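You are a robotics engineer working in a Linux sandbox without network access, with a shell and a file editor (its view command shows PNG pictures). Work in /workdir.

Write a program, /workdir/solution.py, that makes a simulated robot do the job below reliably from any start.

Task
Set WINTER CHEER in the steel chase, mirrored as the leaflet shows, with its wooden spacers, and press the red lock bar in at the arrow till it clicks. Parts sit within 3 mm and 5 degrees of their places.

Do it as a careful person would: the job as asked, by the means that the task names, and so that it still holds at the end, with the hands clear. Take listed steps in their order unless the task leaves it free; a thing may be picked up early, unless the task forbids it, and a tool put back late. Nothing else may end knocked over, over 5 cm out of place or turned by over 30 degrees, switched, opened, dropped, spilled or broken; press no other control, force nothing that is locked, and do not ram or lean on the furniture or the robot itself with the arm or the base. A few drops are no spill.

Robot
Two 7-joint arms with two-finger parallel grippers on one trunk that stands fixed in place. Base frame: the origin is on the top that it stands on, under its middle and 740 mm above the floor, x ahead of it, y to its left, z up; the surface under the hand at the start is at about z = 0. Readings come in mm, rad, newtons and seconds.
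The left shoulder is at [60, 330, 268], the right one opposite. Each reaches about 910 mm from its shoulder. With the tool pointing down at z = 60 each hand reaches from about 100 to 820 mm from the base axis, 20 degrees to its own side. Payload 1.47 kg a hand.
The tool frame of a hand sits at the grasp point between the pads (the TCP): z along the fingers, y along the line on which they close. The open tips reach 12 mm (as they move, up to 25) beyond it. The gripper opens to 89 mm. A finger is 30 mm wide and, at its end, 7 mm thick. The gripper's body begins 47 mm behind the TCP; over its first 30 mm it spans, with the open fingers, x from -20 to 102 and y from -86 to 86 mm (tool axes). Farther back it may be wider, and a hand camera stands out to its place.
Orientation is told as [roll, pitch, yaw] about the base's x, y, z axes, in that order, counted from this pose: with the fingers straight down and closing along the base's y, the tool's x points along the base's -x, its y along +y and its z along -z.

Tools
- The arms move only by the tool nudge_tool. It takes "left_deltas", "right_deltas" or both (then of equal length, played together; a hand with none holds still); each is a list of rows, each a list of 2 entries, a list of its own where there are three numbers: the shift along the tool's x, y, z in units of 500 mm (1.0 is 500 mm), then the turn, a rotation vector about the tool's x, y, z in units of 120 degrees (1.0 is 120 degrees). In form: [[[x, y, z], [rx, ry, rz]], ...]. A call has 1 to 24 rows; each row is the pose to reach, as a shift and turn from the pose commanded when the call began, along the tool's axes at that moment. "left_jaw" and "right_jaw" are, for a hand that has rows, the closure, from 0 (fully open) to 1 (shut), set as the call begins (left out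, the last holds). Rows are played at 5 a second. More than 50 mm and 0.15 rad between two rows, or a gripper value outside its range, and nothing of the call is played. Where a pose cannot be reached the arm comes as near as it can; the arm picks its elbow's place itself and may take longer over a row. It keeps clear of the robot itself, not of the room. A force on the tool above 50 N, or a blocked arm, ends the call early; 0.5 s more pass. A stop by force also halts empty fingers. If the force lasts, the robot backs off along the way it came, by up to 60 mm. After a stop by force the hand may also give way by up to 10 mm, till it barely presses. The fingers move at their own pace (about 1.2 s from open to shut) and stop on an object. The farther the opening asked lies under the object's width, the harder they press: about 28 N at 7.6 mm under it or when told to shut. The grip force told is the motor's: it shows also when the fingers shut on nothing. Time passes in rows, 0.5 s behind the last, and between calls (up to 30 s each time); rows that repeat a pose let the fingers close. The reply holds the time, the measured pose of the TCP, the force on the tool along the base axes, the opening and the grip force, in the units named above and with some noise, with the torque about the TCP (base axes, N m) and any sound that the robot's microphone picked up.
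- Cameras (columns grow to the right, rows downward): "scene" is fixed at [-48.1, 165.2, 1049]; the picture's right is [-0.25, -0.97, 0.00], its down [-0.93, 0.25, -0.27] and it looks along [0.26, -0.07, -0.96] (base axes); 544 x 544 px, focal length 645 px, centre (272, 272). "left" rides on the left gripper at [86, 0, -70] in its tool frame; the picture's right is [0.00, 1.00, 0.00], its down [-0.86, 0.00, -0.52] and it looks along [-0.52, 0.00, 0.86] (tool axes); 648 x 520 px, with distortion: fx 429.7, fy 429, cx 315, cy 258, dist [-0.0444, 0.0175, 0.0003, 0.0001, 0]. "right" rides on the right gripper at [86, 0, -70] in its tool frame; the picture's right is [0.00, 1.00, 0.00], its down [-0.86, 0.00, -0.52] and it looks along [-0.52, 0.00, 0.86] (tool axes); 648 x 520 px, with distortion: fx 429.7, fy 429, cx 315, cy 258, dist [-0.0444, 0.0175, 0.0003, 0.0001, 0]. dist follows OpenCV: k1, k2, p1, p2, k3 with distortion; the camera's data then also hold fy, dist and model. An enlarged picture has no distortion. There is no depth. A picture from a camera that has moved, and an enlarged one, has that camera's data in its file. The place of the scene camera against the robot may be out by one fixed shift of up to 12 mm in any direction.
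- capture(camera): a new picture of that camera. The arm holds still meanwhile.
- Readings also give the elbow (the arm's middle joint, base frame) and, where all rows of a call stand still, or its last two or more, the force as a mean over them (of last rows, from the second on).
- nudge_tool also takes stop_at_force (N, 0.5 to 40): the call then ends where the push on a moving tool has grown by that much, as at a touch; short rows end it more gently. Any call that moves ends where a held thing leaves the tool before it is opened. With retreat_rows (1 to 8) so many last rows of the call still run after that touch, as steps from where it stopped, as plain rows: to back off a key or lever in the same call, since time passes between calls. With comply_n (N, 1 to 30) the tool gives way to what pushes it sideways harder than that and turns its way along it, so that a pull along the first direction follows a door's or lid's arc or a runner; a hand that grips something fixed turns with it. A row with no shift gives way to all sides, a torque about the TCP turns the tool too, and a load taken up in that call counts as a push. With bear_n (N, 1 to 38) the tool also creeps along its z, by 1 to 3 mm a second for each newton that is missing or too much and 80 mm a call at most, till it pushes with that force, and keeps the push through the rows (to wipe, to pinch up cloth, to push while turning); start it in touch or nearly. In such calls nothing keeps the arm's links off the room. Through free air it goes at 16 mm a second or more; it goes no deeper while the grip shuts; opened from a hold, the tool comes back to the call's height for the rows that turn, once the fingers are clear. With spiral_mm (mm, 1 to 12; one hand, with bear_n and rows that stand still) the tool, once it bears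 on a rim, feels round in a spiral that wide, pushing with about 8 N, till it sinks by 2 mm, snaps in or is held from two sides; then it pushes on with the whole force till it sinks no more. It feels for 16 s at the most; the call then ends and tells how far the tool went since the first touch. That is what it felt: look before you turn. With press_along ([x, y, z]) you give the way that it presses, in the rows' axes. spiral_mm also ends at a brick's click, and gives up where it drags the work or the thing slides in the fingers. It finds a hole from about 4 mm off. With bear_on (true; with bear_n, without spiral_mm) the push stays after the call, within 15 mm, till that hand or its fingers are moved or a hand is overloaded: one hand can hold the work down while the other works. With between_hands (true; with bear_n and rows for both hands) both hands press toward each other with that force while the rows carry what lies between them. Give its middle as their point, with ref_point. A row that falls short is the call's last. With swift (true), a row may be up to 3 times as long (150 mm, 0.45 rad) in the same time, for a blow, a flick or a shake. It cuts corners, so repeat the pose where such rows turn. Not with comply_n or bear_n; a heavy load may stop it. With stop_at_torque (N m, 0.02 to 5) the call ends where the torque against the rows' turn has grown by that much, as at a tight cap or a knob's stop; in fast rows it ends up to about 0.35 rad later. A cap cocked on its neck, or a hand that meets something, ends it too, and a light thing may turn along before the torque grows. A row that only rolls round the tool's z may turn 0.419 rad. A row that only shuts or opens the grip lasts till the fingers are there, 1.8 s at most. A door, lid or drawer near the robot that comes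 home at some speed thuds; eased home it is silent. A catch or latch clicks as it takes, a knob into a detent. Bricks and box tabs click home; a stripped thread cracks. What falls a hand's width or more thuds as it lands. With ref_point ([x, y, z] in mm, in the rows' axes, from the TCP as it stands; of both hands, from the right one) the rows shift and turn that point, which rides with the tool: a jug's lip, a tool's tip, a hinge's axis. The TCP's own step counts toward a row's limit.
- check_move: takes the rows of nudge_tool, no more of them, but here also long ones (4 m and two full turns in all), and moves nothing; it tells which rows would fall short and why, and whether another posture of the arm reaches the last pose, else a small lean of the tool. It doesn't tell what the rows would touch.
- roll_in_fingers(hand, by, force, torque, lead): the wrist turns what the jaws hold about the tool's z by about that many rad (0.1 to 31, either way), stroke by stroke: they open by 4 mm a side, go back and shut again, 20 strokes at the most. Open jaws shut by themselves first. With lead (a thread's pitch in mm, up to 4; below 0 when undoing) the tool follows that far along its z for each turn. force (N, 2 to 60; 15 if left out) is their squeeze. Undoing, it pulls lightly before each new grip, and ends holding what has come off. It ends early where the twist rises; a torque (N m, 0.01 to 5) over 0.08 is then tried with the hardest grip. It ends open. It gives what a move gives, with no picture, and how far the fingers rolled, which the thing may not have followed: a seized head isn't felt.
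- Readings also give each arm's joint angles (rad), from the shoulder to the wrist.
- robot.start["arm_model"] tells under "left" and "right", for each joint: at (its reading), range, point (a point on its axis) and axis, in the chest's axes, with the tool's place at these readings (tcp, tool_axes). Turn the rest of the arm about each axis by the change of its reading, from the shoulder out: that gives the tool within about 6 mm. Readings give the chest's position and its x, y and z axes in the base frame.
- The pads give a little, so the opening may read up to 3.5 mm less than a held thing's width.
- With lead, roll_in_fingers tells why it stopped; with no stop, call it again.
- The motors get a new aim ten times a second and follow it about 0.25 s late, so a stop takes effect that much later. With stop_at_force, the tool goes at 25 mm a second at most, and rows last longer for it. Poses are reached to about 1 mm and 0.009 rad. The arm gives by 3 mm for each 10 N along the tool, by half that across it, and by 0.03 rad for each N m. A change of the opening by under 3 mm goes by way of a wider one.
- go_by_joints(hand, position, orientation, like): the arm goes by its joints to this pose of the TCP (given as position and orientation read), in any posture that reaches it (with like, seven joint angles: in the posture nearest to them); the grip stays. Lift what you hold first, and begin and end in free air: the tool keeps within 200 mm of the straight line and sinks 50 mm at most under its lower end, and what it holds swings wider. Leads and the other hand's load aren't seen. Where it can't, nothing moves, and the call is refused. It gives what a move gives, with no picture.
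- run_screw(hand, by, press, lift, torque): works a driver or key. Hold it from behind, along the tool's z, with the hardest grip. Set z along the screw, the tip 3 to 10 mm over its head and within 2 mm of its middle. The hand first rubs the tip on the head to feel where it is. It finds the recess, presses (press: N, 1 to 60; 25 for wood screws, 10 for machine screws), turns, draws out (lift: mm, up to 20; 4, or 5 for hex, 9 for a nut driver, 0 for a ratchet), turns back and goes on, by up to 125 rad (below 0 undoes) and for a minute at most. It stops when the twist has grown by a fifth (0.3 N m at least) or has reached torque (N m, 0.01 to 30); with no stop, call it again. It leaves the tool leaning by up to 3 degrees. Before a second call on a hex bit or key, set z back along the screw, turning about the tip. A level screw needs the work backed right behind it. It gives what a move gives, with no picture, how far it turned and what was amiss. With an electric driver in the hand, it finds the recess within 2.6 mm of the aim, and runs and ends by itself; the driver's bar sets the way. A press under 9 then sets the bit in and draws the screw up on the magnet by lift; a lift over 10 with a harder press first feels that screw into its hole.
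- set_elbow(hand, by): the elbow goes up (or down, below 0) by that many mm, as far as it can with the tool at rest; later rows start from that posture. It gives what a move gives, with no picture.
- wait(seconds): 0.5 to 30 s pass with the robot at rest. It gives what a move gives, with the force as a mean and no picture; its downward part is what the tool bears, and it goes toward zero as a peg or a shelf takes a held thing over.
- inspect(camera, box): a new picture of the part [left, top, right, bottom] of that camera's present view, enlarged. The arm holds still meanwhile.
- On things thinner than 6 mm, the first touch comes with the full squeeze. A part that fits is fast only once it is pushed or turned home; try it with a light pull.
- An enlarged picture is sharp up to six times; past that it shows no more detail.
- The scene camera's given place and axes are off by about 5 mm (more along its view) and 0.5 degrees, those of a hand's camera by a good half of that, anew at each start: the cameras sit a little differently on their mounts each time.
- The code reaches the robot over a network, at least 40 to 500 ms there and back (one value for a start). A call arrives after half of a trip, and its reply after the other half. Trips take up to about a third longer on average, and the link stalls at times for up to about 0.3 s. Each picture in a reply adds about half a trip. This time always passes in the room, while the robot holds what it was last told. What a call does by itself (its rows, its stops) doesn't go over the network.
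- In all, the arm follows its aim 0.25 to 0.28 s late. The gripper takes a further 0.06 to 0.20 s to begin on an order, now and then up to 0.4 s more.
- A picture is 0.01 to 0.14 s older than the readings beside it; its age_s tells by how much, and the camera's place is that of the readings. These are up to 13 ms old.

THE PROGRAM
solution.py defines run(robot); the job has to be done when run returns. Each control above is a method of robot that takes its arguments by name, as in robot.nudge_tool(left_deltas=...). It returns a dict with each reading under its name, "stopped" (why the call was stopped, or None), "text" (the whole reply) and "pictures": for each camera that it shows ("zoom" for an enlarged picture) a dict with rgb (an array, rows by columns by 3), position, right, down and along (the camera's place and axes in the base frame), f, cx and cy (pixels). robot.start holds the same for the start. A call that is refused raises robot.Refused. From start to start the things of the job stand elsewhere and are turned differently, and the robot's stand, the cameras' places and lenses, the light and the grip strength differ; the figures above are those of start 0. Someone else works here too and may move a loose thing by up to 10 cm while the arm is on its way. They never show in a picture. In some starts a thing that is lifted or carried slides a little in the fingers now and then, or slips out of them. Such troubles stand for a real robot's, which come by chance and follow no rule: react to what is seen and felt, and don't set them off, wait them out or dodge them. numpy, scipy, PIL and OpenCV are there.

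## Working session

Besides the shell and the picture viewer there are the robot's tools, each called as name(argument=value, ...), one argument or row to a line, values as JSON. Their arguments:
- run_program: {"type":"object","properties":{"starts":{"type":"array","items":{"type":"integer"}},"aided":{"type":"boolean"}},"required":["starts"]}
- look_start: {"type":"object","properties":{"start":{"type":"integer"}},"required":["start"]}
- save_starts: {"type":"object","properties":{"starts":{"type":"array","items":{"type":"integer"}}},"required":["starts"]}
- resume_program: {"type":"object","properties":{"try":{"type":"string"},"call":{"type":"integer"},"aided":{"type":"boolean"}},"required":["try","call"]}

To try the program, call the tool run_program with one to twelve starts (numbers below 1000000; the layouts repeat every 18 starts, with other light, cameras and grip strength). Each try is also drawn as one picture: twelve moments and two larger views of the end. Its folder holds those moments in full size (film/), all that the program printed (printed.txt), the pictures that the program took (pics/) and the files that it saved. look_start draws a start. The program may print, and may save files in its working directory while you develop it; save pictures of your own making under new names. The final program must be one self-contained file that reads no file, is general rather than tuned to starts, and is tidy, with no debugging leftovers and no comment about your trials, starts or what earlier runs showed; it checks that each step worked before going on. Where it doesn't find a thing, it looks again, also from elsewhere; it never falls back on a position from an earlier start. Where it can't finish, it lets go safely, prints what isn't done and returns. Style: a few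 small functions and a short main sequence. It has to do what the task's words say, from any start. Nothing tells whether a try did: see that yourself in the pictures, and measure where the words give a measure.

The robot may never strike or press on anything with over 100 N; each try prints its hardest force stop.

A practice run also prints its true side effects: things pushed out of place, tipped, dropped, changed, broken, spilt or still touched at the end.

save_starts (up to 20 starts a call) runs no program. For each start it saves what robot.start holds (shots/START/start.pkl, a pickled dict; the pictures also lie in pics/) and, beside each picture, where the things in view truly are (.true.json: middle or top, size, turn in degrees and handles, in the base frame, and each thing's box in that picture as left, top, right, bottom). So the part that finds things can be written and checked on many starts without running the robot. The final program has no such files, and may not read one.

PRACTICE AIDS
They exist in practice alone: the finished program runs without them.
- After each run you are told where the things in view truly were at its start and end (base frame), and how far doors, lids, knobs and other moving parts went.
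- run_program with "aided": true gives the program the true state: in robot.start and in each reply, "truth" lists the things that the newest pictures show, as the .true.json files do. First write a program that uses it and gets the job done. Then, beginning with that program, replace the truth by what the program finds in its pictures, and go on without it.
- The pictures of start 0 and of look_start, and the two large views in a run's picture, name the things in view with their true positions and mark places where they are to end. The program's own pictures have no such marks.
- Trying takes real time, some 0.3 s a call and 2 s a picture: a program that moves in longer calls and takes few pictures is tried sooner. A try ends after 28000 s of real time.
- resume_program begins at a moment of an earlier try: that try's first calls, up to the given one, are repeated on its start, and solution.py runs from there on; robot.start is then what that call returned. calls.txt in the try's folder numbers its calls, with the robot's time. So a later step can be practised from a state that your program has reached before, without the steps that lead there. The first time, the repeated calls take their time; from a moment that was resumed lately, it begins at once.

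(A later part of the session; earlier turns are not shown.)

```bash
cd /workdir/src; cat e_find.py
```

```text
# ---------------------------------------------------------------- finding things

SURE = 0.72  # the score from which a part is taken to be there


class Bench:
    """The arms, and what is known of the things before them."""

    def __init__(self, robot):
        self.room = Room()
        self.arms = left, right = [Arm(robot, side, self.room) for side in SHOULDERS]
        left.other, right.other = right, left
        self.loose, self.placed = [], []
        self.focus = None  # where something last went missing
        self.dropped = set()  # shapes that may lie in any way
        self.failed = []  # arms and tool poses that did not lead to a grip

    def known(self, shape):
        return [part for part in self.loose if part.shape.upright is shape]

    def forget(self, part):
        self.loose, self.focus = [other for other in self.loose if other is not part], part.top

    def note(self, part):
        """Add a loose part, in place of whatever was thought to lie there."""
        kept = [other for other in self.loose if other.shape is CHASE or other.distance(part.middle) > -3]
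        self.loose = [other for other in kept if other is not part] + [part]

    def beside(self, part):
        return [other for other in self.loose + self.placed if other is not part]

    def ground(self, points):
        """Height of the table, the mat or the chase's floor under points."""
        height = self.room.ground(points)
        for chase in self.known(CHASE):
            local = apply(inv(chase.pose), points) * (1, 1, 0) + (0, 0, FLOOR)
            height = np.where((abs(local[..., :2]) < POCKET + 4).all(-1), apply(chase.pose, local)[..., Z].round(), height)
        return height


def aim(point, distance, yaw, lean):
    """The tool pose that puts a point in the middle of the hand's picture."""
    camera = turn(Z, yaw) @ turn(Y, lean) @ DOWN @ CAMERA
    camera[:3, 3] = point - distance * camera[:3, Z]
    return camera @ inv(CAMERA)


def go_to_one(arms, tools, opening=FULL_OPENING):
    """Bring an arm to whichever of the tool poses is the easiest to reach. Gives that arm, or None."""
    options = [(arm.best_posture([tool], opening, arm.joints), arm) for arm in arms for tool in tools]
    for (_, joints), arm in sorted((option for option in options if option[0]), key=lambda option: option[0][0])[:4]:
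        with contextlib.suppress(Trouble):
            arm.travel(joints)
            arm.nudge(np.zeros(6), opening=opening)
            return arm
    return None


def tour(bench, beyond_wall=0):
    """Go from lookout to lookout, first round the focus, until all the table has been in sight."""
    for yaw in (0, 2, -2) if bench.focus is not None else ():
        tools = [aim(bench.focus, distance, yaw + swing, 0.3) @ shift(x=-35) for distance in (250, 320) for swing in (-0.7, 0, 0.7)]
        if arm := go_to_one(bench.arms, tools):
            yield arm
    cells = grid(np.arange(0, 620, 25), np.arange(bench.room.wall[Y, 3] - beyond_wall, 470, 25), [20])
    offset, lookouts = RANDOM.uniform(-25, 25, 3), []
    for arm, x, y, yaw in itertools.product(bench.arms, (130, 270, 410), (-150, 0, 160, 320), range(4)):
        y = SHOULDERS[arm.side][Y] - y * np.sign(SHOULDERS[arm.side][Y])
        tool = aim(offset + (x, y, 400), 0, yaw * np.pi / 2, 0.35)
        if found := arm.best_posture([tool], FULL_OPENING):
            robot = np.r_[arm_spheres(arm.side, found[1], FULL_OPENING), arm_spheres(arm.other.side, PARKED, FULL_OPENING)]
            lookouts.append((arm, found[1], in_sight(tool @ CAMERA, robot, cells) / (1 + found[0] / 10)))
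    unseen, last = np.ones(len(cells)), None
    while lookouts:
        gains = [sight @ unseen * (1.4 if arm is last else 1) for arm, _, sight in lookouts]
        if max(gains) < 1:
            return
        last, joints, sight = lookouts.pop(np.argmax(gains))
        try:
            last.travel(joints)
        except Trouble:
            continue
        unseen[sight > 0] = 0
        last.set_opening(FULL_OPENING)
        yield last


def find_border(wood, points, outward, guess, reach, swing):
    """Contrast and pose, near the guess, of an outline that has bare wood on its outer side only."""
    shifts, found = grid(*[np.arange(-r, r + 1, 3) for r in reach]), []
    for yaw in np.arange(-swing, swing + 0.001, 0.01):
        sides = [apply(guess @ turn(Z, yaw), points + step * np.array(outward))[:, :2] + shifts[:, None] for step in (4, -4)]
        contrast = np.subtract(*[sample(wood, side[..., ::-1] / 2 + len(wood) / 2).mean(1) for side in sides])
        found.append((contrast.max(), shift(*shifts[contrast.argmax()]) @ guess @ turn(Z, yaw)))
    return max(found, key=lambda entry: entry[0])


def measure_room(bench):
    """Look round until the mat and the leaflet's foot stand out from the wooden table."""
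    cells = grid(np.arange(-800, 800, 2), np.arange(-800, 800, 2), [0])
    total, count = np.zeros((2, len(cells)), np.float32)
    rim = prism_edges(grid((-1, 1), (-1, 1))[[0, 2, 3, 1]] * MAT_SIZE / 2, 0, 0, 20)
    foot = np.r_[grid([0], np.linspace(-205, 205, 42), [0]), grid(range(2, 14, 2), (-210, 210), [0])]
    foot_outward = [(-1, 0, 0)] * 42 + [(0, -1, 0), (0, 1, 0)] * 6
    for arm in itertools.islice(tour(bench, beyond_wall=150), 7):
        view = arm.picture()
        seen = view.shows(cells) & (norm(cells - view.eye) < 1.6 * view.eye[Z])
        warmth = ndimage.map_coordinates(view.colour(WOOD, 0.9), view.pixels(cells[seen]).T[::-1], order=0)
        total[seen] += np.tanh((warmth - np.percentile(warmth, 90) + 0.3) / 0.1)
        count[seen] += 1
    wood = cv2.GaussianBlur((total / np.maximum(count, 1)).reshape(800, 800), (0, 0), 1.5)
    mat_contrast, mat = find_border(wood, rim[:, 0], rim[:, 2], shift(340, -30), (130, 220), 0.2)
    foot_contrast, leaflet = find_border(wood, foot, foot_outward, mat @ shift(175), (90, 90), 0.15)
    wall_contrast, wall = find_border(wood, grid(range(-150, 151, 10), [0], [0]), (0, 1, 0), mat @ shift(y=-530), (0, 90), 0)
    log('room', mat_contrast, ps(mat), foot_contrast, ps(inv(mat) @ leaflet), wall_contrast, ps(inv(mat) @ wall))  #DEBUG
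    if min(mat_contrast, foot_contrast) < 0.7:
        raise Trouble("the mat and the leaflet were not made out")
    bench.room.mat, bench.room.leaflet, bench.room.leaflet_half = mat, leaflet, 216
    bench.room.wall = wall if wall_contrast > 1 else mat @ shift(y=-525)


def spots(view, colour=RED):
    """Places that have more of a colour than their surroundings, the clearest first. All upright parts are reddish."""
    shrink = min(1.1 / view.scale(view.point(view.centre, 20)), 1)
    red = cv2.resize(view.colour(colour, 1.35), None, fx=shrink, fy=shrink, interpolation=cv2.INTER_AREA)
    levels = np.uint8(np.clip((red - np.median(red)) * 200 + 60, 0, 255))
    excess = cv2.GaussianBlur(np.maximum(np.float32(levels) - cv2.medianBlur(levels, 75), 0) / 200, (0, 0), 5)
    peaks = (excess == ndimage.maximum_filter(excess, 21)) & (excess > 0.035)
    pixels = np.argwhere(peaks)[np.argsort(-excess[peaks]), ::-1]
    return view.point((pixels + 0.5) / shrink - 0.5, 19)


def search(view, shape, point, reach, anchor=0.0):
    """The best fit of a shape that stands, turned any way, within reach of a point (by a spot anchor along its x)."""
    step = 1.3 + shape.size.max() / 70
    yaws = np.arange(0, np.pi if shape.symmetric else 2 * np.pi, 3.5 * step / shape.size.max())
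    rough = [match(view, shape, flat(*point, yaw) @ shift(-anchor), reach, step) for yaw in yaws]
    return fit(view, best_of(rough), RESTING, FAR)


def ink_likeness(view, part):
    """How well the ink of a letter agrees with the picture, point by point."""
    face = grid(*[np.linspace(-r, r, round(r / 0.3)) for r in part.shape.size[:2] / 2 - 1.5], [LETTER_HEIGHT])
    rays = face - apply(inv(part.pose), view.eye)
    ink = [part.shape.inked(face - rays / rays[:, 2:] * depth) for depth in np.linspace(0, LETTER_HEIGHT - LETTER_BODY, 3)]
    tan = sample(view.colour(TAN, blur_for(0.3 * view.scale(part.top))), view.pixels(apply(part.pose, face))[None])[0]
    low, high = np.percentile(tan, (30, 96))
    tan = np.clip((tan - low) / (high - low + 1e-6), 0.15, 0.6)
    return -np.corrcoef(tan, 0.4 * ink[0] + 0.6 * np.any(ink, 0))[0, 1] if np.ptp(tan) else 0


def read_letter(view, part):
    """The letter, and its way up, that fits best where a letter was found."""
    turns = [turn(Z, k * np.pi / 2) for k in range(0, 4, 1 if part.shape.size[X] > 35 else 2)]
    rivals = [shape for shape in LETTERS.values() if abs(shape.size[X] - part.shape.size[X]) < 5]
    fits = [fit(view, Part(shape, part.pose @ way)) for shape in rivals for way in turns]
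    log('read', *[(p.shape.name, round(float(ink_likeness(view, p)), 2), round(float(p.score), 2)) for p in sorted(fits, key=lambda p: -ink_likeness(view, p))[:3]])  #DEBUG
    return max(fits, key=lambda letter: ink_likeness(view, letter) + letter.score / 2)


def level_out(bench, view, part, others):
    """The part lying flat on the mat, on the table or in the chase, if that fits the picture about as well."""
    ground = (bench.room if part.shape is CHASE else bench).ground(part.corners)
    if np.ptp(ground) or abs(ground[0] - part.pose[Z, 3]) > 4:
        return part
    level = fit(view, Part(part.shape, flat(*part.top[:2], ground[0], yaw_of(part.pose))), others=others)
    return level if level.score > part.score - 0.04 else part


def zoom_on(arm, view, point, half):
    """An enlarged picture of a square of that half width round a point."""
    size = PICTURE / PICTURE[1] * np.clip(half * view.scale(point), 44, 259)
    centre = np.clip(view.pixels(point), size, PICTURE - size)
    return arm.picture([*centre - size, *centre + size])


def identify(bench, arm, view, spot):
    """The part that makes a spot in a view, or None."""
    foot = np.r_[spot[:2], bench.ground(spot)]
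    for shape, reach, anchor in ((CHASE, 9, ARROW[:, X].mean()), (LOCK, 48, 0), (BAR, 75, 0)):
        if not any(part.shape.upright is shape for part in bench.beside(None)):
            part = search(view, shape, foot, reach, anchor)
            log('big', pp(part))  #DEBUG
            if part.score > SURE and part.likeness > 0.7:
                return part
    close = zoom_on(arm, view, spot, 55)
    fits = [search(close, shape, foot, 12) for shape in (SPACER, *LETTERS.values())]
    log('small', spot, *[pp(p) for p in sorted(fits, key=lambda p: -p.score)[:2]])  #DEBUG
    part = best_of(fits)
    if part.shape is not SPACER:
        part = read_letter(close, part)
    return part if part.score > SURE else None


def scan(bench, arm, view, held=()):
    """Bring the list of loose parts up to date with a view. Gives the new finds that need a closer look first."""
    found, doubtful = spots(view), []
    for part in list(bench.loose):
        in_view = in_sight(view.camera, view.robot, part.corners).all()
        plain = part.shape is not CHASE and part.shape.upright not in bench.dropped
        if plain and in_view and not (part.distance(found) < 9).any() and fit(view, part, RESTING, FAR).score < 0.6:
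            log('gone', pp(part))  #DEBUG
            bench.loose.remove(part)
    for spot in found[in_sight(view.camera, view.robot, found) & (bench.room.distance(found) > 3) & view.shows(found, held)]:
        if all(part.distance(spot) > 9 for part in bench.beside(None) + doubtful) and (part := identify(bench, arm, view, spot)):
            log('found', pp(part), versus(arm, part))  #DEBUG
            if part.shape in bench.dropped and not isinstance(part.shape, Letter):
                doubtful.append(part)
            else:
                bench.note(part)
    return doubtful


def views_round(bench, part):
    """Close pictures of a part from its four sides, as far as the arms get there."""
    for quarter in range(4):
        yaws = yaw_of(part.pose) + quarter * np.pi / 2 + np.array([-0.4, 0.4])
        if arm := go_to_one(bench.arms, [aim(part.top, 170, yaw, lean) for yaw in yaws for lean in (-0.2, 0)]):
            yield arm.picture()


def bare_share(views, part):
    """How much of a fallen letter's +x side is bare wood, as against ink."""
    width, length, height = part.shape.size
    along, across = np.linspace(-0.4, 0.4, 15) * length, np.linspace(0.15, 0.85, 9)
    view = max(views, key=lambda view: apply(inv(part.pose), view.eye)[X])
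    side, top = [sample(view.colour(OCHRE, 0.9), view.pixels(apply(part.pose, points))[None]) for points in
                 (grid([width / 2], along, across * height), grid((across - 0.5) * width, along, [height]))]
    log('ink', np.percentile(side, (10, 50, 90)), np.percentile(top, (10, 50, 90)))  #DEBUG
    return (side > np.median(top) - 0.1).mean() if apply(inv(part.pose), view.eye)[X] > 50 else 0.7


def is_borne(bench, part):
    """Whether a part rests on the ground or on other parts, rather than in the air or in the table."""
    height = (part.corners[:, Z] - bench.ground(part.corners)).min()
    return height > -5 and (height < 6 or any(other.distance(part.outline).min() < 4 for other in bench.beside(None)))


def examine(bench, view, part):
    """Work out from several sides how a dropped part lies that was seen in a view. Gives None if it is not there."""
    views = list(views_round(bench, part)) or [view]
    ray = (part.middle - view.eye) / norm(part.middle - view.eye)
    poses = [shift(*ray * depth) @ part.pose for depth in range(-30, 46, 3)]
    pose = max(poses, key=lambda pose: sum(match(each, part.shape, pose).likeness for each in views))
    part = fit(views[0], Part(part.shape, pose), TUMBLED, (6, *FAR), more_views=views[1:])
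    upright, others, middle = part.shape.upright, bench.beside(None), part.pose @ shift(*part.shape.boxes[0].mean(0))
    rivals = [Part(shape, middle @ turn(Z, quarter * np.pi / 2) @ shift(*-shape.boxes[0].mean(0)))
              for shape in (upright, *fallen_shapes(upright)) for quarter in range(2 if shape.symmetric else 4)]
    fits = [fit(views[0], rival, TUMBLED, FAR, others, views[1:]) for rival in rivals]
    part = best_of(fits)
    log('examined', len(views), *[pp(p) for p in sorted(fits, key=lambda p: -p.score)[:2]], versus(None, part))  #DEBUG
    if part.score < SURE - 0.05 or not is_borne(bench, part) or any(other.distance(part.middle) < 2 for other in others):
        return None
    ways = [replace(part, pose=part.pose @ turn(Z, yaw)) for yaw in (0, np.pi)]
    return min(ways, key=lambda way: bare_share(views, way)) if part.shape.colour == OCHRE else part


def find_dropped(bench, view, upright):
    """Search a view for a part that may lie on any face, on the table or on other things."""
    others, fits = bench.beside(None), []
    for shape in (upright, *fallen_shapes(upright)):
        found = spots(view, OCHRE if shape.colour == OCHRE else RED)
        for spot in found[view.shows(found) & (bench.room.distance(found) > 3)][:30]:
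            piled = any(part.distance(spot) < 20 for part in others)
            for height in bench.ground(spot) + np.array([0, 11, 22] if piled else [0]):
                x, y, _ = view.point(view.pixels(spot), height + shape.size[Z])
                fits.append(search(view, shape, (x, y, height), shape.size.max() / 2 - 6))
    fits = [part for part in fits if all(other.distance(part.middle) > 2 for other in others)]
    fits = [relocate(view, part) for part in sorted(fits, key=lambda part: -part.score)[:12]]
    log('dropped?', *[pp(p) for p in sorted(fits, key=lambda part: -part.score)[:4]])  #DEBUG
    while fits and (guess := best_of(fits)).score > SURE:
        if part := examine(bench, view, guess):
            return bench.note(part)
        fits = [other for other in fits if not guess.covers(view.eye, other.middle[None], beyond=True)]


def look_for(bench, shapes, rounds=3):
    """Look round until all these shapes are known to lie somewhere."""
    def missing():
        return {shape for shape in shapes if len(bench.known(shape)) < shapes.count(shape)}

    for attempt in range(rounds):
        if attempt == 2 and missing():  # a letter may have been misread
            bench.loose = [part for part in bench.loose if not isinstance(part.shape, Letter)]
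        lookouts = tour(bench)
        while missing() and (arm := next(lookouts, None)):
            view = arm.picture()
            for guess in scan(bench, arm, view):
                if part := examine(bench, view, guess):
                    bench.note(part)
            for shape in missing() & bench.dropped:
                find_dropped(bench, view, shape)
    if missing():
        raise NotFound("not found: " + ", ".join(shape.name for shape in missing()))


def calibrate_camera(bench, arm):
    """Learn how a camera sits on its mount by looking at one letter from all round."""
    letters = [part for part in bench.loose if isinstance(part.shape, Letter) and part.shape.size[X] > 20
               and (abs(apply(inv(bench.room.mat), part.top)[:2]) < MAT_SIZE / 2 - 15).all()]
    if not letters:
        raise Trouble("no letter lies flat on the mat")
    letter = min(letters, key=lambda part: norm(part.top - (330, SHOULDERS[arm.side][Y] / 3, 0)))
    views = []
    for quarter, distance, lean in ((-2, 150, 0), (-1, 150, 0), (-1, 250, 0.45), (0, 150, 0), (1, 180, -0.25), (1, 150, 0)):
        if go_to_one([arm], [aim(letter.top, distance, quarter * np.pi / 2 + yaw, lean) for yaw in (-0.4, 0, 0.4)]):
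            views.append(arm.picture([*CENTRE - PICTURE / 4, *CENTRE + PICTURE / 4]))
    start = Part(letter.shape, flat(*letter.pose[:2, 3], 0, yaw_of(letter.pose)))
    fix, agreement = calibrate(views, [start]) if len(views) > 3 else (None, 0)
    log('calibrated', arm.side, len(views), None if fix is None else fix * (1, 1, 1, 1e3, 1e3, 1e3, 100), agreement, pp(start), versus(arm, start))  #DEBUG
    if agreement < 0.7:
        bench.forget(letter)
        raise Trouble(f"the {arm.side} camera's pictures do not agree")
    arm.camera_fix = fix
```

```bash
cd /workdir/src; cat f_plan.py g_hand.py
```

```text
# ---------------------------------------------------------------- choosing grips and places

RISE = 42  # how far above its place a part is carried
FINGER_HALF = 15
OVER_BAR = 16.2  # finger tips this high above the chase's floor clear the spacing bar


@dataclass
class Grip:
    pose: np.ndarray  # of the tool, in the part's frame
    width: float
    cost: float


@dataclass
class Plan:
    cost: float
    part: Part
    arm: Arm
    grip: Grip
    opening: float  # of the fingers as they come down
    joints: np.ndarray  # the posture above the part
    target: np.ndarray = None
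    hold: np.ndarray = None  # the part's pose in the tool's frame, once it is held


def grip_at(x, y, height, yaw, width, lean=0.0):
    """The grip that has the finger tips at this place on a part."""
    pose = flat(x, y, height, yaw) @ turn(Y, lean) @ DOWN @ shift(z=-tip_depth(width))
    return Grip(pose, width, 2 * abs(lean) + np.hypot(x, y) / 15 + max(height - 13, 0))


def setting_grips(shape):
    """Series of grips, each from deep to shallow, that keep the fingers clear of the chase and of what is in it."""
    if isinstance(shape, Fallen):
        return []
    if shape is LOCK:
        x, heights, width = -FINGER_HALF - 1.5, [10], 28
    elif shape is BAR:
        x, heights, width = 0, [5, 10], shape.size[Y]
    else:
        x, width = min(shape.size[X] / 2 - FINGER_HALF - 2.2, 0), LETTER_LENGTH
        heights = [12.2] if shape is SPACER else [13.3, OVER_BAR]
    return [[grip_at(x, 0, height, yaw, width) for height in heights] for yaw in (0, np.pi)]


@functools.cache
def other_grips(shape):
    """Series of grips, each from deep to shallow, that serve to fetch a part from an awkward place."""
    series = []
    for (low, high), quarter, side, lean in itertools.product(shape.boxes, range(4), (0, -1, 1), (0, -0.35, 0.35, 0.7)):
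        size, (along, across) = high - low, (Y, X) if quarter % 2 else (X, Y)
        x, y, _ = (low + high) / 2 + side * max(size[along] / 3, 9) * np.eye(3)[along]
        deep = low[Z] + max(size[Z] / 2 - 1, 2.5 + FINGER_HALF * np.sin(abs(lean)))
        series.append([])
        for height in np.r_[deep, np.arange(high[Z] - 3.2, deep, -1.5)[::-1]] if size[across] < 50 else ():
            grip = grip_at(x, y, height, quarter * np.pi / 2, size[across], lean)
            pad = grid(range(-14, 15, 2), [0], tip_depth(grip.width) - np.arange(0.5, 24))
            area = 2 * (box_distance(apply(grip.pose, pad), low, high) < 0).sum()
            if area > 40 and shape.distance(apply(grip.pose, finger_points(grip.width, grip.width + 16))).min() > 0.7:
                series[-1].append(replace(grip, cost=2 * abs(lean) + np.hypot(x, y) / 15 + 150 / area))
    return list(filter(None, series))


def levelled(grip, part):
    """The grip turned about its lower finger tip, so that the fingers close more nearly level on a tilted part."""
    _, slope, steepness = (part.pose @ grip.pose)[Z, :3]
    angle = np.clip(np.arctan2(slope, -steepness), -0.3, 0.3)
    tip = shift(0, -np.sign(slope) * grip.width / 2, tip_depth(grip.width))
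    return Grip(grip.pose @ tip @ turn(X, angle) @ inv(tip), grip.width, grip.cost + 3 * abs(angle))


@functools.cache
def finger_points(width, opening):
    """Points, in the tool's frame, that fill the room the fingers take as they open from a width."""
    levels = [(0, 7), (8, 13), (16, 13), (30, 16), (46, 26), (75, 60 - opening / 6)]
    finger = np.concatenate([grid(np.linspace(-FINGER_HALF, FINGER_HALF, 11), np.linspace(width / 2 + 2, opening / 2 + thickness, 6),
                                  [tip_depth(width) - up]) for up, thickness in levels])
    return np.r_[finger, finger * (1, -1, 1)]


def free_opening(bench, part, tool, width, margin=0.7):
    """The widest opening round a grip on a part at which the fingers are clear of other things, or None."""
    others = [other for other in bench.beside(part) if other.distance(tool[:3, 3]) < 110]
    for opening in width + np.array([16, 12, 9, 6, 4]):
        points = apply(tool, finger_points(width, opening))
        if (points[:, Z] > bench.room.ground(points) + margin).all() and all(other.distance(points).min() > margin for other in others):
            return opening
    return None


def reach(arm, tool, opening, like=None):
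    """Cost and posture above a tool pose, from which the arm can go down to it; or None."""
    return arm.best_posture([shift(z=RISE) @ tool, tool], opening, like)


def view_is_free(tool, part):
    """Whether the camera of a hand that comes down to this pose sees the part past the mast."""
    eyes = [(shift(z=height) @ tool @ CAMERA)[:3, 3] for height in (RISE, RISE / 2)]
    return all((box_crossed(eye, part.corners, *MAST_PLATE) | hidden(eye, part.corners, MAST, MAST_RADII)).mean() < 0.2 for eye in eyes)


def roomy_grips(bench, part, series):
    """From each series, the deepest grip for which the fingers have room, with their opening."""
    sloping = [grips for grips in series if abs((part.pose @ grips[0].pose)[Z, Y]) > 0.1]
    for grips in series + [[levelled(grip, part) for grip in grips] for grips in sloping]:
        for grip in grips:
            if opening := free_opening(bench, part, part.pose @ grip.pose, grip.width):
                yield grip, opening
                break


def pick_options(bench, part, series):
    """The arms and grips with which a part can be lifted, as plans without a target."""
    for grip, opening in roomy_grips(bench, part, series):
        tool = part.pose @ grip.pose
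        for arm in bench.arms if view_is_free(tool, part) else ():
            failures = sum(arm is other and norm(untwist(inv(tool) @ pose) * (1, 1, 1, 40, 40, 40)) < 8 for other, pose in bench.failed)
            if failures < 2 and (found := reach(arm, tool, opening)):
                yield Plan(found[0] + grip.cost + 6 / (opening - grip.width) + 3 * failures, part, arm, grip, opening, found[1])


def with_target(plan, target):
    """The plan that goes on to put the part at the target, or None if the arm cannot."""
    found = reach(plan.arm, target @ plan.grip.pose, plan.grip.width + 8)
    return found and replace(plan, cost=plan.cost + found[0], target=target)


def rolled(plan, roll):
    """The plan that lets the part go just above the origin, rolled by an angle; or None if the fingers forbid it."""
    tipped, grip = turn(Y, -roll), plan.grip
    foot = apply(tipped, plan.part.shape.corners)[:, Z].min()
    fingers = apply(tipped @ grip.pose, finger_points(grip.width, grip.width + 8))[:, Z].min()
    fall, lean = max(foot - fingers + 1.5, 0), norm((tipped @ grip.pose)[:2, Z])
    if fall > 6 or lean > 0.83:
        return None
    return replace(plan, cost=plan.cost + fall + 3 * lean, target=shift(z=fall - foot) @ tipped)


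def with_spots(bench, plans, spots):
    """Yield the best of some plans for one spot after another. A fallen part is rolled past its tipping point if it can be."""
    for roll in dict.fromkeys([plans[0].part.shape.roll, 0]):
        ways = sorted(filter(None, (rolled(plan, roll) for plan in plans)), key=lambda way: way.cost)[:16]
        for spot in spots:
            roomy = [way for way in ways if way.grip.width + 16 ==
                     free_opening(bench, way.part, spot @ way.target @ way.grip.pose, way.grip.width)]
            if plan := cheapest(with_target(way, spot @ way.target) for way in roomy):
                yield plan


def cheapest(plans):
    return min(filter(None, plans), key=lambda plan: plan.cost, default=None)


def free_spots(bench, part):
    """Poses on the mat with room round them for the part and the fingers, the roomiest first."""
    outline = grid(*[np.linspace(-r, r, 3 + int(r / 6)) for r in part.shape.size[:2] / 2], [9])
    poses = np.array([bench.room.mat @ flat(x, y, 0, yaw) for x, y, yaw in
                      grid(range(-110, 111, 22), range(-286, 287, 22), np.arange(4) * np.pi / 2)])
    points = apply(poses, outline)
    room = np.min([other.distance(points).min(1) for other in bench.beside(part)], 0)
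    room[bench.room.ground(points).min(1) < 0] = 0
    order = np.argsort(norm(poses[:, :2, 3] - (300, 0)) / 15 - np.minimum(room, 45) + RANDOM.uniform(0, 3, len(room)))
    return poses[order[room[order] > 24]]


def plan_direct(bench, parts, target):
    """The best way to bring one of the parts to the target in one go, or None."""
    return cheapest(with_target(plan, target) for part in parts for plan in pick_options(bench, part, setting_grips(part.shape)))


def plan_aside(bench, parts, target):
    """A way to bring one of the parts to a free spot from which it can go on to the target."""
    for part in parts:
        options = list(pick_options(bench, part, other_grips(part.shape)))
        onward = [(arm, grip) for arm in bench.arms for grip, *_ in setting_grips(part.shape.upright)
                  if reach(arm, target @ grip.pose, grip.width + 8)]
        spots = (spot for spot in free_spots(bench, part) if any(reach(arm, spot @ grip.pose, FULL_OPENING) for arm, grip in onward))
        if options and (plan := next(with_spots(bench, options, list(itertools.islice(spots, 25))), None)):
            return plan
    bench.forget(parts[0])
    raise Trouble(f"the {parts[0].shape.name} cannot be gripped where it lies")


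# ---------------------------------------------------------------- picking up and putting down

TOUCH = 6  # newtons that end a careful move


def confirm(bench, view, part):
    """Measure a loose part anew; it is forgotten if it is no longer there."""
    others = bench.beside(part)
    found = relocate(view, part, others)
    found = level_out(bench, view, read_letter(view, found) if isinstance(part.shape, Letter) else found, others)
    if found.shape.symmetric and found.pose[:3, X] @ part.pose[:3, X] < 0:
        found.pose = found.pose @ turn(Z, np.pi)
    log('confirm', pp(found), versus(None, found))  #DEBUG
    if found.score < SURE - 0.05:
        bench.forget(part)
        raise Trouble(f"the {part.shape.name} is not where it was seen")
    same = found.shape is part.shape and found.pose[:3, X] @ part.pose[:3, X] > 0.9
    part.shape, part.pose = found.shape, found.pose
    bench.note(part)
    if not same:
        raise Trouble(f"the {part.shape.name} was taken for something else")


def is_held(plan):
    return -4 < plan.arm.opening - plan.grip.width < 4.5 and plan.arm.squeeze > 8


def find_in_hand(plan):
    """Measure how the part sits in the fingers. Gives the view."""
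    arm, part = plan.arm, plan.part
    view = arm.picture()
    found = relocate(view, Part(part.shape, view.tool @ plan.hold))
    log('in hand', pp(found), 'change', ps(inv(view.tool @ plan.hold) @ found.pose))  #DEBUG
    if not is_held(plan) or found.score < 0.6:
        raise Trouble(f"the {part.shape.name} is not seen in the fingers")
    part.pose, plan.hold = found.pose, inv(view.tool) @ found.pose
    arm.load = apply(plan.hold, part.shape.corners)
    return view


def pick_up(bench, plan):
    """Look at a part from close by, grip it and lift it."""
    arm, part, grip = plan.arm, plan.part, plan.grip
    arm.set_opening(plan.opening)
    arm.travel(plan.joints)
    view = arm.picture()
    scan(bench, arm, view)
    confirm(bench, view, part)
    if not arm.move(part.pose @ grip.pose @ shift(z=-18), stop_at_force=TOUCH):
        raise Trouble("the hand does not get to the part")
    confirm(bench, arm.picture(), part)
    tool = part.pose @ grip.pose
    opening = free_opening(bench, part, tool, grip.width, margin=0)
    if not (opening and arm.move(tool @ shift(z=-15), opening=opening, rest=2) and arm.move(tool, row_length=3, stop_at_force=TOUCH)):
        raise Trouble("there is no room for the fingers")
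    arm.set_opening(max(grip.width - 10, 0))
    if not is_held(plan):
        raise Trouble(f"the fingers missed the {part.shape.name}")
    bench.loose.remove(part)
    plan.hold = inv(arm.tool) @ part.pose
    arm.move(shift(z=RISE) @ tool, row_length=10)
    find_in_hand(plan)
    arm.rise()


def carry(plan, target):
    """Bring the held part above a target. Gives a view from there."""
    found = reach(plan.arm, target @ inv(plan.hold), plan.grip.width + 8, like=plan.arm.joints)
    if not found:
        raise Trouble("the arm cannot reach the place")
    plan.arm.travel(found[1])
    return find_in_hand(plan)


def ease_to(plan, pose):
    """Move the held part slowly to a pose, stopping at a touch. Tells whether it got there."""
    arrived = plan.arm.move(pose @ inv(plan.hold), row_length=3, stop_at_force=TOUCH)
    if "blocked" in str(plan.arm.reply["stopped"]):
        raise Trouble(f"the {plan.arm.side} arm is blocked")
    return arrived


def let_go(plan):
    arm = plan.arm
    arm.set_opening(max(arm.opening, plan.grip.width + 7))
    arm.load, plan.hold = np.zeros((0, 3)), None
    arm.move(arm.commanded @ shift(z=-20), row_length=7)
    arm.rise()


def tip_over(plan):
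    """Stroke the bar that stands on edge between the fingers onto its broad side."""
    plan.arm.set_opening(plan.grip.width + 16)
    for across, up in ((6.5, 1), (7.5, 9), (12, 1.5)):
        plan.arm.move(shift(z=up) @ plan.arm.commanded @ shift(y=across), row_length=3, stop_at_force=TOUCH)


def put_down(bench, plan):
    """Stand the held part on a free spot."""
    part = plan.part
    scan(bench, plan.arm, carry(plan, plan.target), held=[part])
    if any(other.distance(apply(plan.target, part.shape.corners)).min() < 15 for other in bench.loose):
        raise Trouble("the spot is no longer free")
    ease_to(plan, shift(z=0.3) @ plan.target)
    find_in_hand(plan)
    if part.pose[Z, 3] > plan.target[Z, 3] + 4:
        raise Trouble("the spot is not free")
    if part.shape in fallen_shapes(BAR):
        tip_over(plan)
    let_go(plan)
    bench.note(part)
    if isinstance(part.shape, Fallen):
        bench.forget(part)


def put_away(bench, plan):
    """Rid the hand of its part on a free spot. Tells whether that worked."""
    plan.grip = replace(plan.grip, pose=inv(plan.hold))
    for way in itertools.islice(with_spots(bench, [plan], free_spots(bench, plan.part)[:100]), 4) if is_held(plan) else ():
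        if is_held(plan):
            with contextlib.suppress(Trouble):
                plan.arm.rise()
                plan.target = way.target
                put_down(bench, plan)
                return True
    return False


def recover(bench, plan):
    """After a mishap, leave the hand empty and above the table."""
    arm = plan.arm
    if plan.hold is None:
        let_go(plan)
    elif not put_away(bench, plan):
        if is_held(plan):
            arm.move(shift(z=-arm.lowest(arm.joints)) @ arm.tool, row_length=3, stop_at_force=TOUCH)
        bench.dropped.add(plan.part.shape.upright)
        bench.focus = np.r_[(arm.tool @ plan.hold)[:2, 3], 20]
        let_go(plan)
```

```bash
cd /workdir/src; cat h_job.py z_debug.py; ls; cat ../my/ed.py ../my/ev.sh ../my/views.py ../my/sv.py
```

```text
# ---------------------------------------------------------------- setting the type

def row(shapes, y):
    """Places, in the chase's frame, of shapes set side by side from the end opposite the arrow."""
    ends = POCKET[X] - np.cumsum([shape.size[X] + 0.1 for shape in shapes])
    return [Part(shape, shift(end + shape.size[X] / 2, y, FLOOR)) for shape, end in zip(shapes, ends)]


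SLOTS = (row([BAR], 0) + row([LETTERS[name] for name in "WINTER"], 30.2)
         + row([SPACER, *(LETTERS[name] for name in "CHEER"), SPACER], -30.2)
         + [Part(LOCK, shift(0.3 - POCKET[X], 0, FLOOR))])
NEEDED = [slot.shape for slot in SLOTS]
TRIES = 16  # for each slot
SLACK = np.array([14, 8])  # gaps along and across a row that later parts close as they are set


def the_chase(bench):
    look_for(bench, [CHASE])
    return bench.known(CHASE)[0]


def sits_in(part, chase, slot, slack):
    """Whether a part is the right one for a slot and sits within the allowed distance and angle."""
    offset = inv(chase.pose @ slot.pose) @ part.pose
    error = untwist(offset @ turn(Z, np.pi) if part.shape.symmetric and offset[X, X] < 0 else offset)
    error[:2] -= np.clip(error[:2], -slack, slack)
    return part.shape is slot.shape and norm(error[:3]) < 2.7 and norm(error[3:]) < np.radians(4.5)


def is_clear(part):
    return part.score > 0.62 and part.likeness > 0.4


def measure_chase(bench, view):
    """Fit the chase anew; the parts that are set go with it."""
    chase = the_chase(bench)
    found = fit(view, chase, (9, 9, 3, 0.03, 0.03, 0.3), (6, 4, 2.5, 1.6, 1, 0.7), bench.beside(chase))
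    found = level_out(bench, view, found, bench.beside(chase))
    log('chase', pp(found), 'change', ps(inv(chase.pose) @ found.pose), versus(None, found))  #DEBUG
    if found.support < 0.55:
        bench.forget(chase)
        raise Trouble("the chase is not where it was")
    chase.pose = found.pose
    bench.placed = [Part(slot.shape, chase.pose @ slot.pose) for slot in SLOTS[:len(bench.placed)]]
    return chase


def check_slots(bench, slack):
    """Look into the chase, from several sides if need be. Gives the numbers of the slots whose part is not right."""
    doubtful = set(range(len(bench.placed)))
    for yaws in (range(8), (0, 1, 7), (3, 4, 5), (1, 2, 3), (5, 6, 7)):
        chase = the_chase(bench)
        tools = [aim(chase.top, 240, yaw_of(chase.pose) + k * np.pi / 4, 0.3) @ shift(x=-35) for k in yaws]
        if not (arm := go_to_one(bench.arms, tools)):
            continue
        view = arm.picture()
        measure_chase(bench, view)
        for number in sorted(doubtful):
            part = bench.placed[number]
            others = bench.beside(part)
            found = best_of(fit(view, part, LYING, reaches, others) for reaches in (NEAR, FAR))
            if not is_clear(found):
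                found = fit(view, match(view, part.shape, part.pose @ shift(-SLACK[X] / 2), SLACK[Y], others=others), others=others)
            log('slot', found.shape.name, ps(inv(part.pose) @ found.pose), found.likeness, found.support, versus(arm, found))  #DEBUG
            if is_clear(found) and sits_in(found, chase, SLOTS[number], slack):
                part.pose = found.pose
                doubtful.remove(number)
        if not doubtful:
            break
    return sorted(doubtful)


def review_chase(bench):
    """Take back into the loose parts all that follows a slot which is not right."""
    if wrong := check_slots(bench, SLACK * (1, len(bench.placed) < len(SLOTS) - 2)):
        log('WRONG', wrong)  #DEBUG
        bench.dropped.update(SLOTS[number].shape for number in wrong)
        bench.loose += [part for number, part in enumerate(bench.placed) if number > wrong[0] and number not in wrong]
        bench.focus = bench.placed[wrong[0]].top
        del bench.placed[wrong[0]:]


def way_in(bench, plan, slot):
    """Offsets from the slot by which the held part goes down beside its neighbours and then closes up to them."""
    if slot.shape is BAR:
        return [(-3, -0.4, 11), (-3, -0.4, 1), (-0.4, -0.4, 1)]
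    to_chase = inv(the_chase(bench).pose)
    gap = max([0] + [other.pose[X, 3] - (to_chase @ part.pose)[X, 3] for part, other in zip(bench.placed, SLOTS)
                     if slot.shape is LOCK or other.pose[Y, 3] == slot.pose[Y, 3]])
    if slot.shape is LOCK:
        return [(-5 - gap, 0, 26), (-5 - gap, 0, 10), (0.6, 0, 10), (0.2, 0, 9), (0.2, 0, 3.5)]
    side = np.sign(slot.pose[Y, 3])
    outward = side * (3.5 + max((side * apply(to_chase, bench.placed[0].corners)[:, Y]).max() - BAR.size[Y] / 2, 0))
    tips = apply(inv(plan.hold), finger_points(plan.grip.width, plan.grip.width))[:, Z].min()
    low = np.clip(OVER_BAR + 1.4 * (side > 0) - tips, 0.7, 5)  # beside the first row, a touch would drag the bar
    home = min(0.4, POCKET[X] - slot.corners[:, X].max() - 1.4)  # let go at the wall, it would tip off the bevel
    behind = max(-4 - gap, 3 - POCKET[X] - slot.corners[:, X].min())
    return [(-6 - gap, outward, 26), (-6 - gap, outward, 11), (behind, 0, 10), (behind, 0, low), (home, 0, low)]


def lower_into(bench, plan, slot):
    """Lower the held part into its slot and let it go."""
    part, chase, place = plan.part, the_chase(bench), plan.target
    view = carry(plan, place @ shift(*way_in(bench, plan, slot)[0][:2], -FLOOR))
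    seen = fit(view, chase, (0.5, 0.5, 0.2, 0.004, 0.004, 0.004), NEAR, [*bench.beside(chase), part])
    log('chase near', pp(seen), ps(inv(chase.pose) @ seen.pose))  #DEBUG
    if seen.support < 0.6:
        raise Trouble("the chase is not where it was")
    inside = False
    for _ in range(6):
        all(ease_to(plan, place @ shift(*offset)) for offset in way_in(bench, plan, slot)[-1 if inside else 0:])
        find_in_hand(plan)
        along, _, height, *tilt = untwist(inv(place) @ part.pose)
        log('at', ps(inv(place) @ part.pose))  #DEBUG
        closed_up = inside or (along > -2.5 and np.linalg.norm(tilt) < 0.04)
        inside = height < RIM - FLOOR - 1.3
        if inside and closed_up:
            let_go(plan)
            bench.placed.append(part)
            return
        if not inside:
            plan.arm.move(shift(z=26 - height) @ plan.arm.tool, row_length=7)
            find_in_hand(plan)
    raise Trouble(f"the {part.shape.name} does not go in")


def plan_next(bench, slot):
    """What to move for the slot's sake: a part that lies in its way, or the part that belongs there."""
    place = the_chase(bench).pose @ slot.pose
    low, high = slot.shape.boxes[0] + [(-5, 2, 2), (-2, -2, 12)]
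    room = apply(place, grid(*[np.linspace(a, b, 2 + int((b - a) / 5)) for a, b in zip(low, high)]))
    grip = setting_grips(slot.shape)[0][-1]
    room = np.r_[room, apply(place @ shift(z=4) @ grip.pose, finger_points(grip.width, grip.width + 7))]
    movable = [part for part in bench.loose if part.shape.upright in NEEDED]
    in_way = [part for part in movable if part.distance(room).min() < 10 * isinstance(part.shape, Fallen)]
    parts = sorted(in_way, key=lambda part: (part.shape is slot.shape, -part.top[Z])) or bench.known(slot.shape)
    direct = len(in_way) < 2 and plan_direct(bench, [part for part in parts if part.shape is slot.shape], place)
    if direct:
        return direct, True
    neighbours = [other for other in movable + bench.placed[-1:] if other not in parts and other.distance(parts[0].outline).min() < 12]
    return plan_aside(bench, parts + neighbours, place), False


def advance(bench):
    """Make one move toward filling the next slot."""
    slot, chase = SLOTS[len(bench.placed)], the_chase(bench)
    if bench.focus is not None:
        with contextlib.suppress(Trouble):
            look_for(bench, NEEDED[len(bench.placed):], rounds=1)
        bench.focus = None
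    look_for(bench, [slot.shape])
    for part in bench.loose:
        if sits_in(part, chase, slot, SLACK):
            bench.loose.remove(part)
            bench.placed.append(part)
            return
    plan, direct = plan_next(bench, slot)
    if plan.part in bench.placed:
        bench.loose.append(bench.placed.pop())
    tool = plan.part.pose @ plan.grip.pose
    log('PLAN', pp(plan.part), plan.arm.side, ps(plan.grip.pose), plan.cost, 'direct' if direct else ps(plan.target))  #DEBUG
    try:
        pick_up(bench, plan)
        if direct:
            lower_into(bench, plan, slot)
        else:
            put_down(bench, plan)
    except Trouble as trouble:
        log('TROUBLE', trouble)  #DEBUG
        bench.failed.append((plan.arm, tool))
        recover(bench, plan)
        raise


def set_type(bench):
    """Fill the slots in their order, checking the chase before each move."""
    tries, reason = collections.Counter(), "it does not stay in its place"
    while (number := len(bench.placed)) < len(SLOTS):
        tries[number] += 1
        if tries[number] > TRIES:
            raise Trouble(reason)
        try:
            review_chase(bench)
            advance(bench)
        except Trouble as trouble:
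            log('TROUBLE2', trouble)  #DEBUG
            reason = str(trouble)
            tries[number] += 4 * isinstance(trouble, NotFound)


def press_lock(bench):
    """Press the lock bar down with shut fingers until it clicks home."""
    lock = the_chase(bench).pose @ SLOTS[-1].pose
    tools = [lock @ grip_at(7, 0, LOCK.size[Z] + RISE, yaw, 0).pose for yaw in (np.pi / 2, -np.pi / 2)]
    if not (arm := go_to_one(bench.arms, tools, opening=0)):
        raise Trouble("no arm reaches the lock bar")
    home, clicked = shift(z=-RISE) @ arm.commanded, False
    arm.move(shift(z=10) @ home, stop_at_force=TOUCH)
    for force in (5, 10, 20):
        arm.move(shift(z=-7) @ home, row_length=0.8, stop_at_force=force)
        clicked = re.search("heard:.*(snap|click)", arm.reply["text"])
        if clicked:
            break
    height = arm.tool[Z, 3] - home[Z, 3]
    log('pressed', bool(clicked), height)  #DEBUG
    arm.move(shift(z=RISE) @ home)
    if not clicked and height > 1.5:
        raise Trouble("the lock bar does not click home")


def survey(bench):
    """Find the room's limits and all the parts, and calibrate the hand cameras."""
    insist(measure_room, bench)
    with contextlib.suppress(Trouble):
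        look_for(bench, [CHASE] + NEEDED, rounds=2)
    for arm in bench.arms:
        insist(calibrate_camera, bench, arm)


def final_check(bench):
    if wrong := check_slots(bench, slack=0):
        raise Trouble("not seen in place: " + ", ".join(SLOTS[number].shape.name for number in wrong))


def insist(step, *arguments):
    """Take a step, up to three times."""
    for _ in range(2):
        with contextlib.suppress(Trouble):
            return step(*arguments)
    return step(*arguments)


def run(robot):
    bench = Bench(robot)
    try:
        survey(bench)
        pickle.dump((vars(bench.room), [(p.shape.name, p.pose) for p in bench.loose], [a.camera_fix for a in bench.arms]), open('bench.pkl', 'wb'))  #DEBUG
        set_type(bench)
        insist(press_lock, bench)
        final_check(bench)
    except Trouble as trouble:
        left = ", ".join(slot.shape.name for slot in SLOTS[len(bench.placed):])
        print(f"Not done: {trouble}." + (f" Still to be set and locked: {left}." if left else ""))
    for arm in bench.arms:
        with contextlib.suppress(Trouble):
            arm.park()
import pickle, time
np.set_printoptions(precision=2, suppress=True, linewidth=200)
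LOGF = []
T0 = time.time()
def log(*a):
    if not LOGF: LOGF.append(open('log.txt', 'w'))
    print(int(time.time() - T0), *[round(float(x), 2) if isinstance(x, (float, np.floating)) else x for x in a], file=LOGF[0], flush=True)
def extra(r):
    return ' | '.join(l[:110] for l in r['text'].split('\n') if not l.startswith(('left_', 'right_', 'chest', 'clock', 'left joints allow', 'right joints allow')))
def ps(pose):
    return '(' + ' '.join(f'{v:.1f}' for v in pose[:3, 3]) + ' / ' + ' '.join(f'{v:.1f}' for v in Rotation.from_matrix(pose[:3, :3]).as_euler('xyz', degrees=True)) + ')'
def pp(p):
    return f"{p.shape.name}{'*' + str(p.shape.size.round()) if isinstance(p.shape, Fallen) else ''}{ps(p.pose)} {p.likeness:.2f} {p.support:.2f};"
TRUTH = [[]]
def versus(arm, part):
    if not TRUTH[0]: return ''
    c = apply(part.pose, (0, 0, part.shape.size[Z] / 2))
    t = min(TRUTH[0], key=lambda t: np.linalg.norm(c[:2] - t['centre'][:2]))
    return f"TRUE {t['name']} d={c[:2] - t['centre'][:2]} yaw {t['yaw']} tilt {t['tilt']} z {t['foot_top_z']}"
SAVED = [0]
def keep(view, reply):
    if 'truth' in reply:
        t = reply['truth']; TRUTH[0] = t['things'] if isinstance(t, dict) else t
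    d = {k: v for k, v in view.raw.items()}
    d['rgb'] = cv2.imencode('.jpg', d['rgb'], [cv2.IMWRITE_JPEG_QUALITY, 97, cv2.IMWRITE_JPEG_SAMPLING_FACTOR, cv2.IMWRITE_JPEG_SAMPLING_FACTOR_444])[1]
    SAVED[0] += 1
    with open('views.pkl', 'ab') as f: pickle.dump(dict(tag='', n=SAVED[0], raw=d, tool=view.tool, side=view.side, opening=view.opening, fix=view.fix, robot=view.robot, truth=TRUTH[0]), f)
    log('view', SAVED[0])
a_head.py
b_shapes.py
build.sh
c_arm.py
d_view.py
e_find.py
f_plan.py
g_hand.py
h_job.py
mk.sh
mkc.sh
x_chaos.py
x_find.py
x_probe.py
x_refuse.py
x_shapes.py
x_survey.py
z_debug.py
def sub(f,a,b):
    f='/workdir/src/'+f
    s=open(f).read(); assert s.count(a)==1,(f,a,s.count(a)); open(f,'w').write(s.replace(a,b))
def between(f,a,b,new):
    f='/workdir/src/'+f
    s=open(f).read(); i=s.index(a); j=s.index(b,i+1) if b else len(s); open(f,'w').write(s[:i]+new+s[j:])
#!/bin/bash
# events of a run
grep -E "${2:-CHAOS|TROUBLE2|WRONG|examined|leant}" /workdir/runs/$1/log.txt | grep -v "TROUBLE2 chaos" | sed "s/'name': //; s/'centre': //; s/'foot_top_z': //; s/ block//; s/letter //; s/'//g" | cut -c1-${3:-170}
import sys,pickle,cv2,numpy as np,types
sys.path.insert(0,'/workdir')
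import solution as S
def load(run,tag=None,only=None):
    out=[]
    with open(f'/workdir/runs/{run}/views.pkl','rb') as f:
        while True:
            try: d=pickle.load(f)
            except EOFError: break
            if tag and not d['tag'].startswith(tag): continue
            if only and d['n'] not in only: continue
            d['raw']['rgb']=cv2.imdecode(d['raw']['rgb'],1)
            n=len(d['robot'])//2
            arm=types.SimpleNamespace(side=d['side'],camera_fix=(d['fix'] if np.ndim(d['fix'])==1 else np.zeros(7)),tool=d['tool'],opening=d['opening'],spheres=lambda:d['robot'][:n],other=types.SimpleNamespace(spheres=lambda:d['robot'][n:]))
            v=S.View(d['raw'],arm); v.d=d; out.append(v)
    return out
def draw(v,parts,k=1,reach=None):
    im=cv2.resize(v.rgb,None,fx=k,fy=k,interpolation=cv2.INTER_CUBIC)
    for p in parts:
        w=p.shape.edge_weights(S.apply(S.inv(p.pose),v.eye)); P=S.apply(p.pose,p.shape.edges[:,0]); u=(v.pixels(P)+.5)*k-.5
        for x,ok in zip(u,(w>0)&v.shows(P)):
            if ok: cv2.circle(im,tuple(np.int32(x*16)),14,(0,255,0),-1,cv2.LINE_AA,4)
    return im
def pp(p): return f"{p.shape.name} {np.round(p.pose[:3,3],2)} rpy {np.round(S.Rotation.from_matrix(p.pose[:3,:3]).as_euler('xyz',degrees=True),2)} like {p.likeness:.2f} sup {p.support:.2f}"
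def mk(d):
    n=len(d['robot'])//2
    arm=types.SimpleNamespace(side=d['side'],camera_fix=d['fix'],tool=d['tool'],opening=d['opening'],spheres=lambda:d['robot'][:n],other=types.SimpleNamespace(spheres=lambda:d['robot'][n:]))
    v=S.View(d['raw'],arm); v.d=d; return v
from views import *; from mont import mont
ims=[]
for a in sys.argv[3:]:
    run,ns=a.split(':'); ims+=[v.rgb for v in load(run,only=[int(n) for n in ns.split(',')])]
mont(ims,'/workdir/my/a.png',int(sys.argv[1]),float(sys.argv[2]))
```

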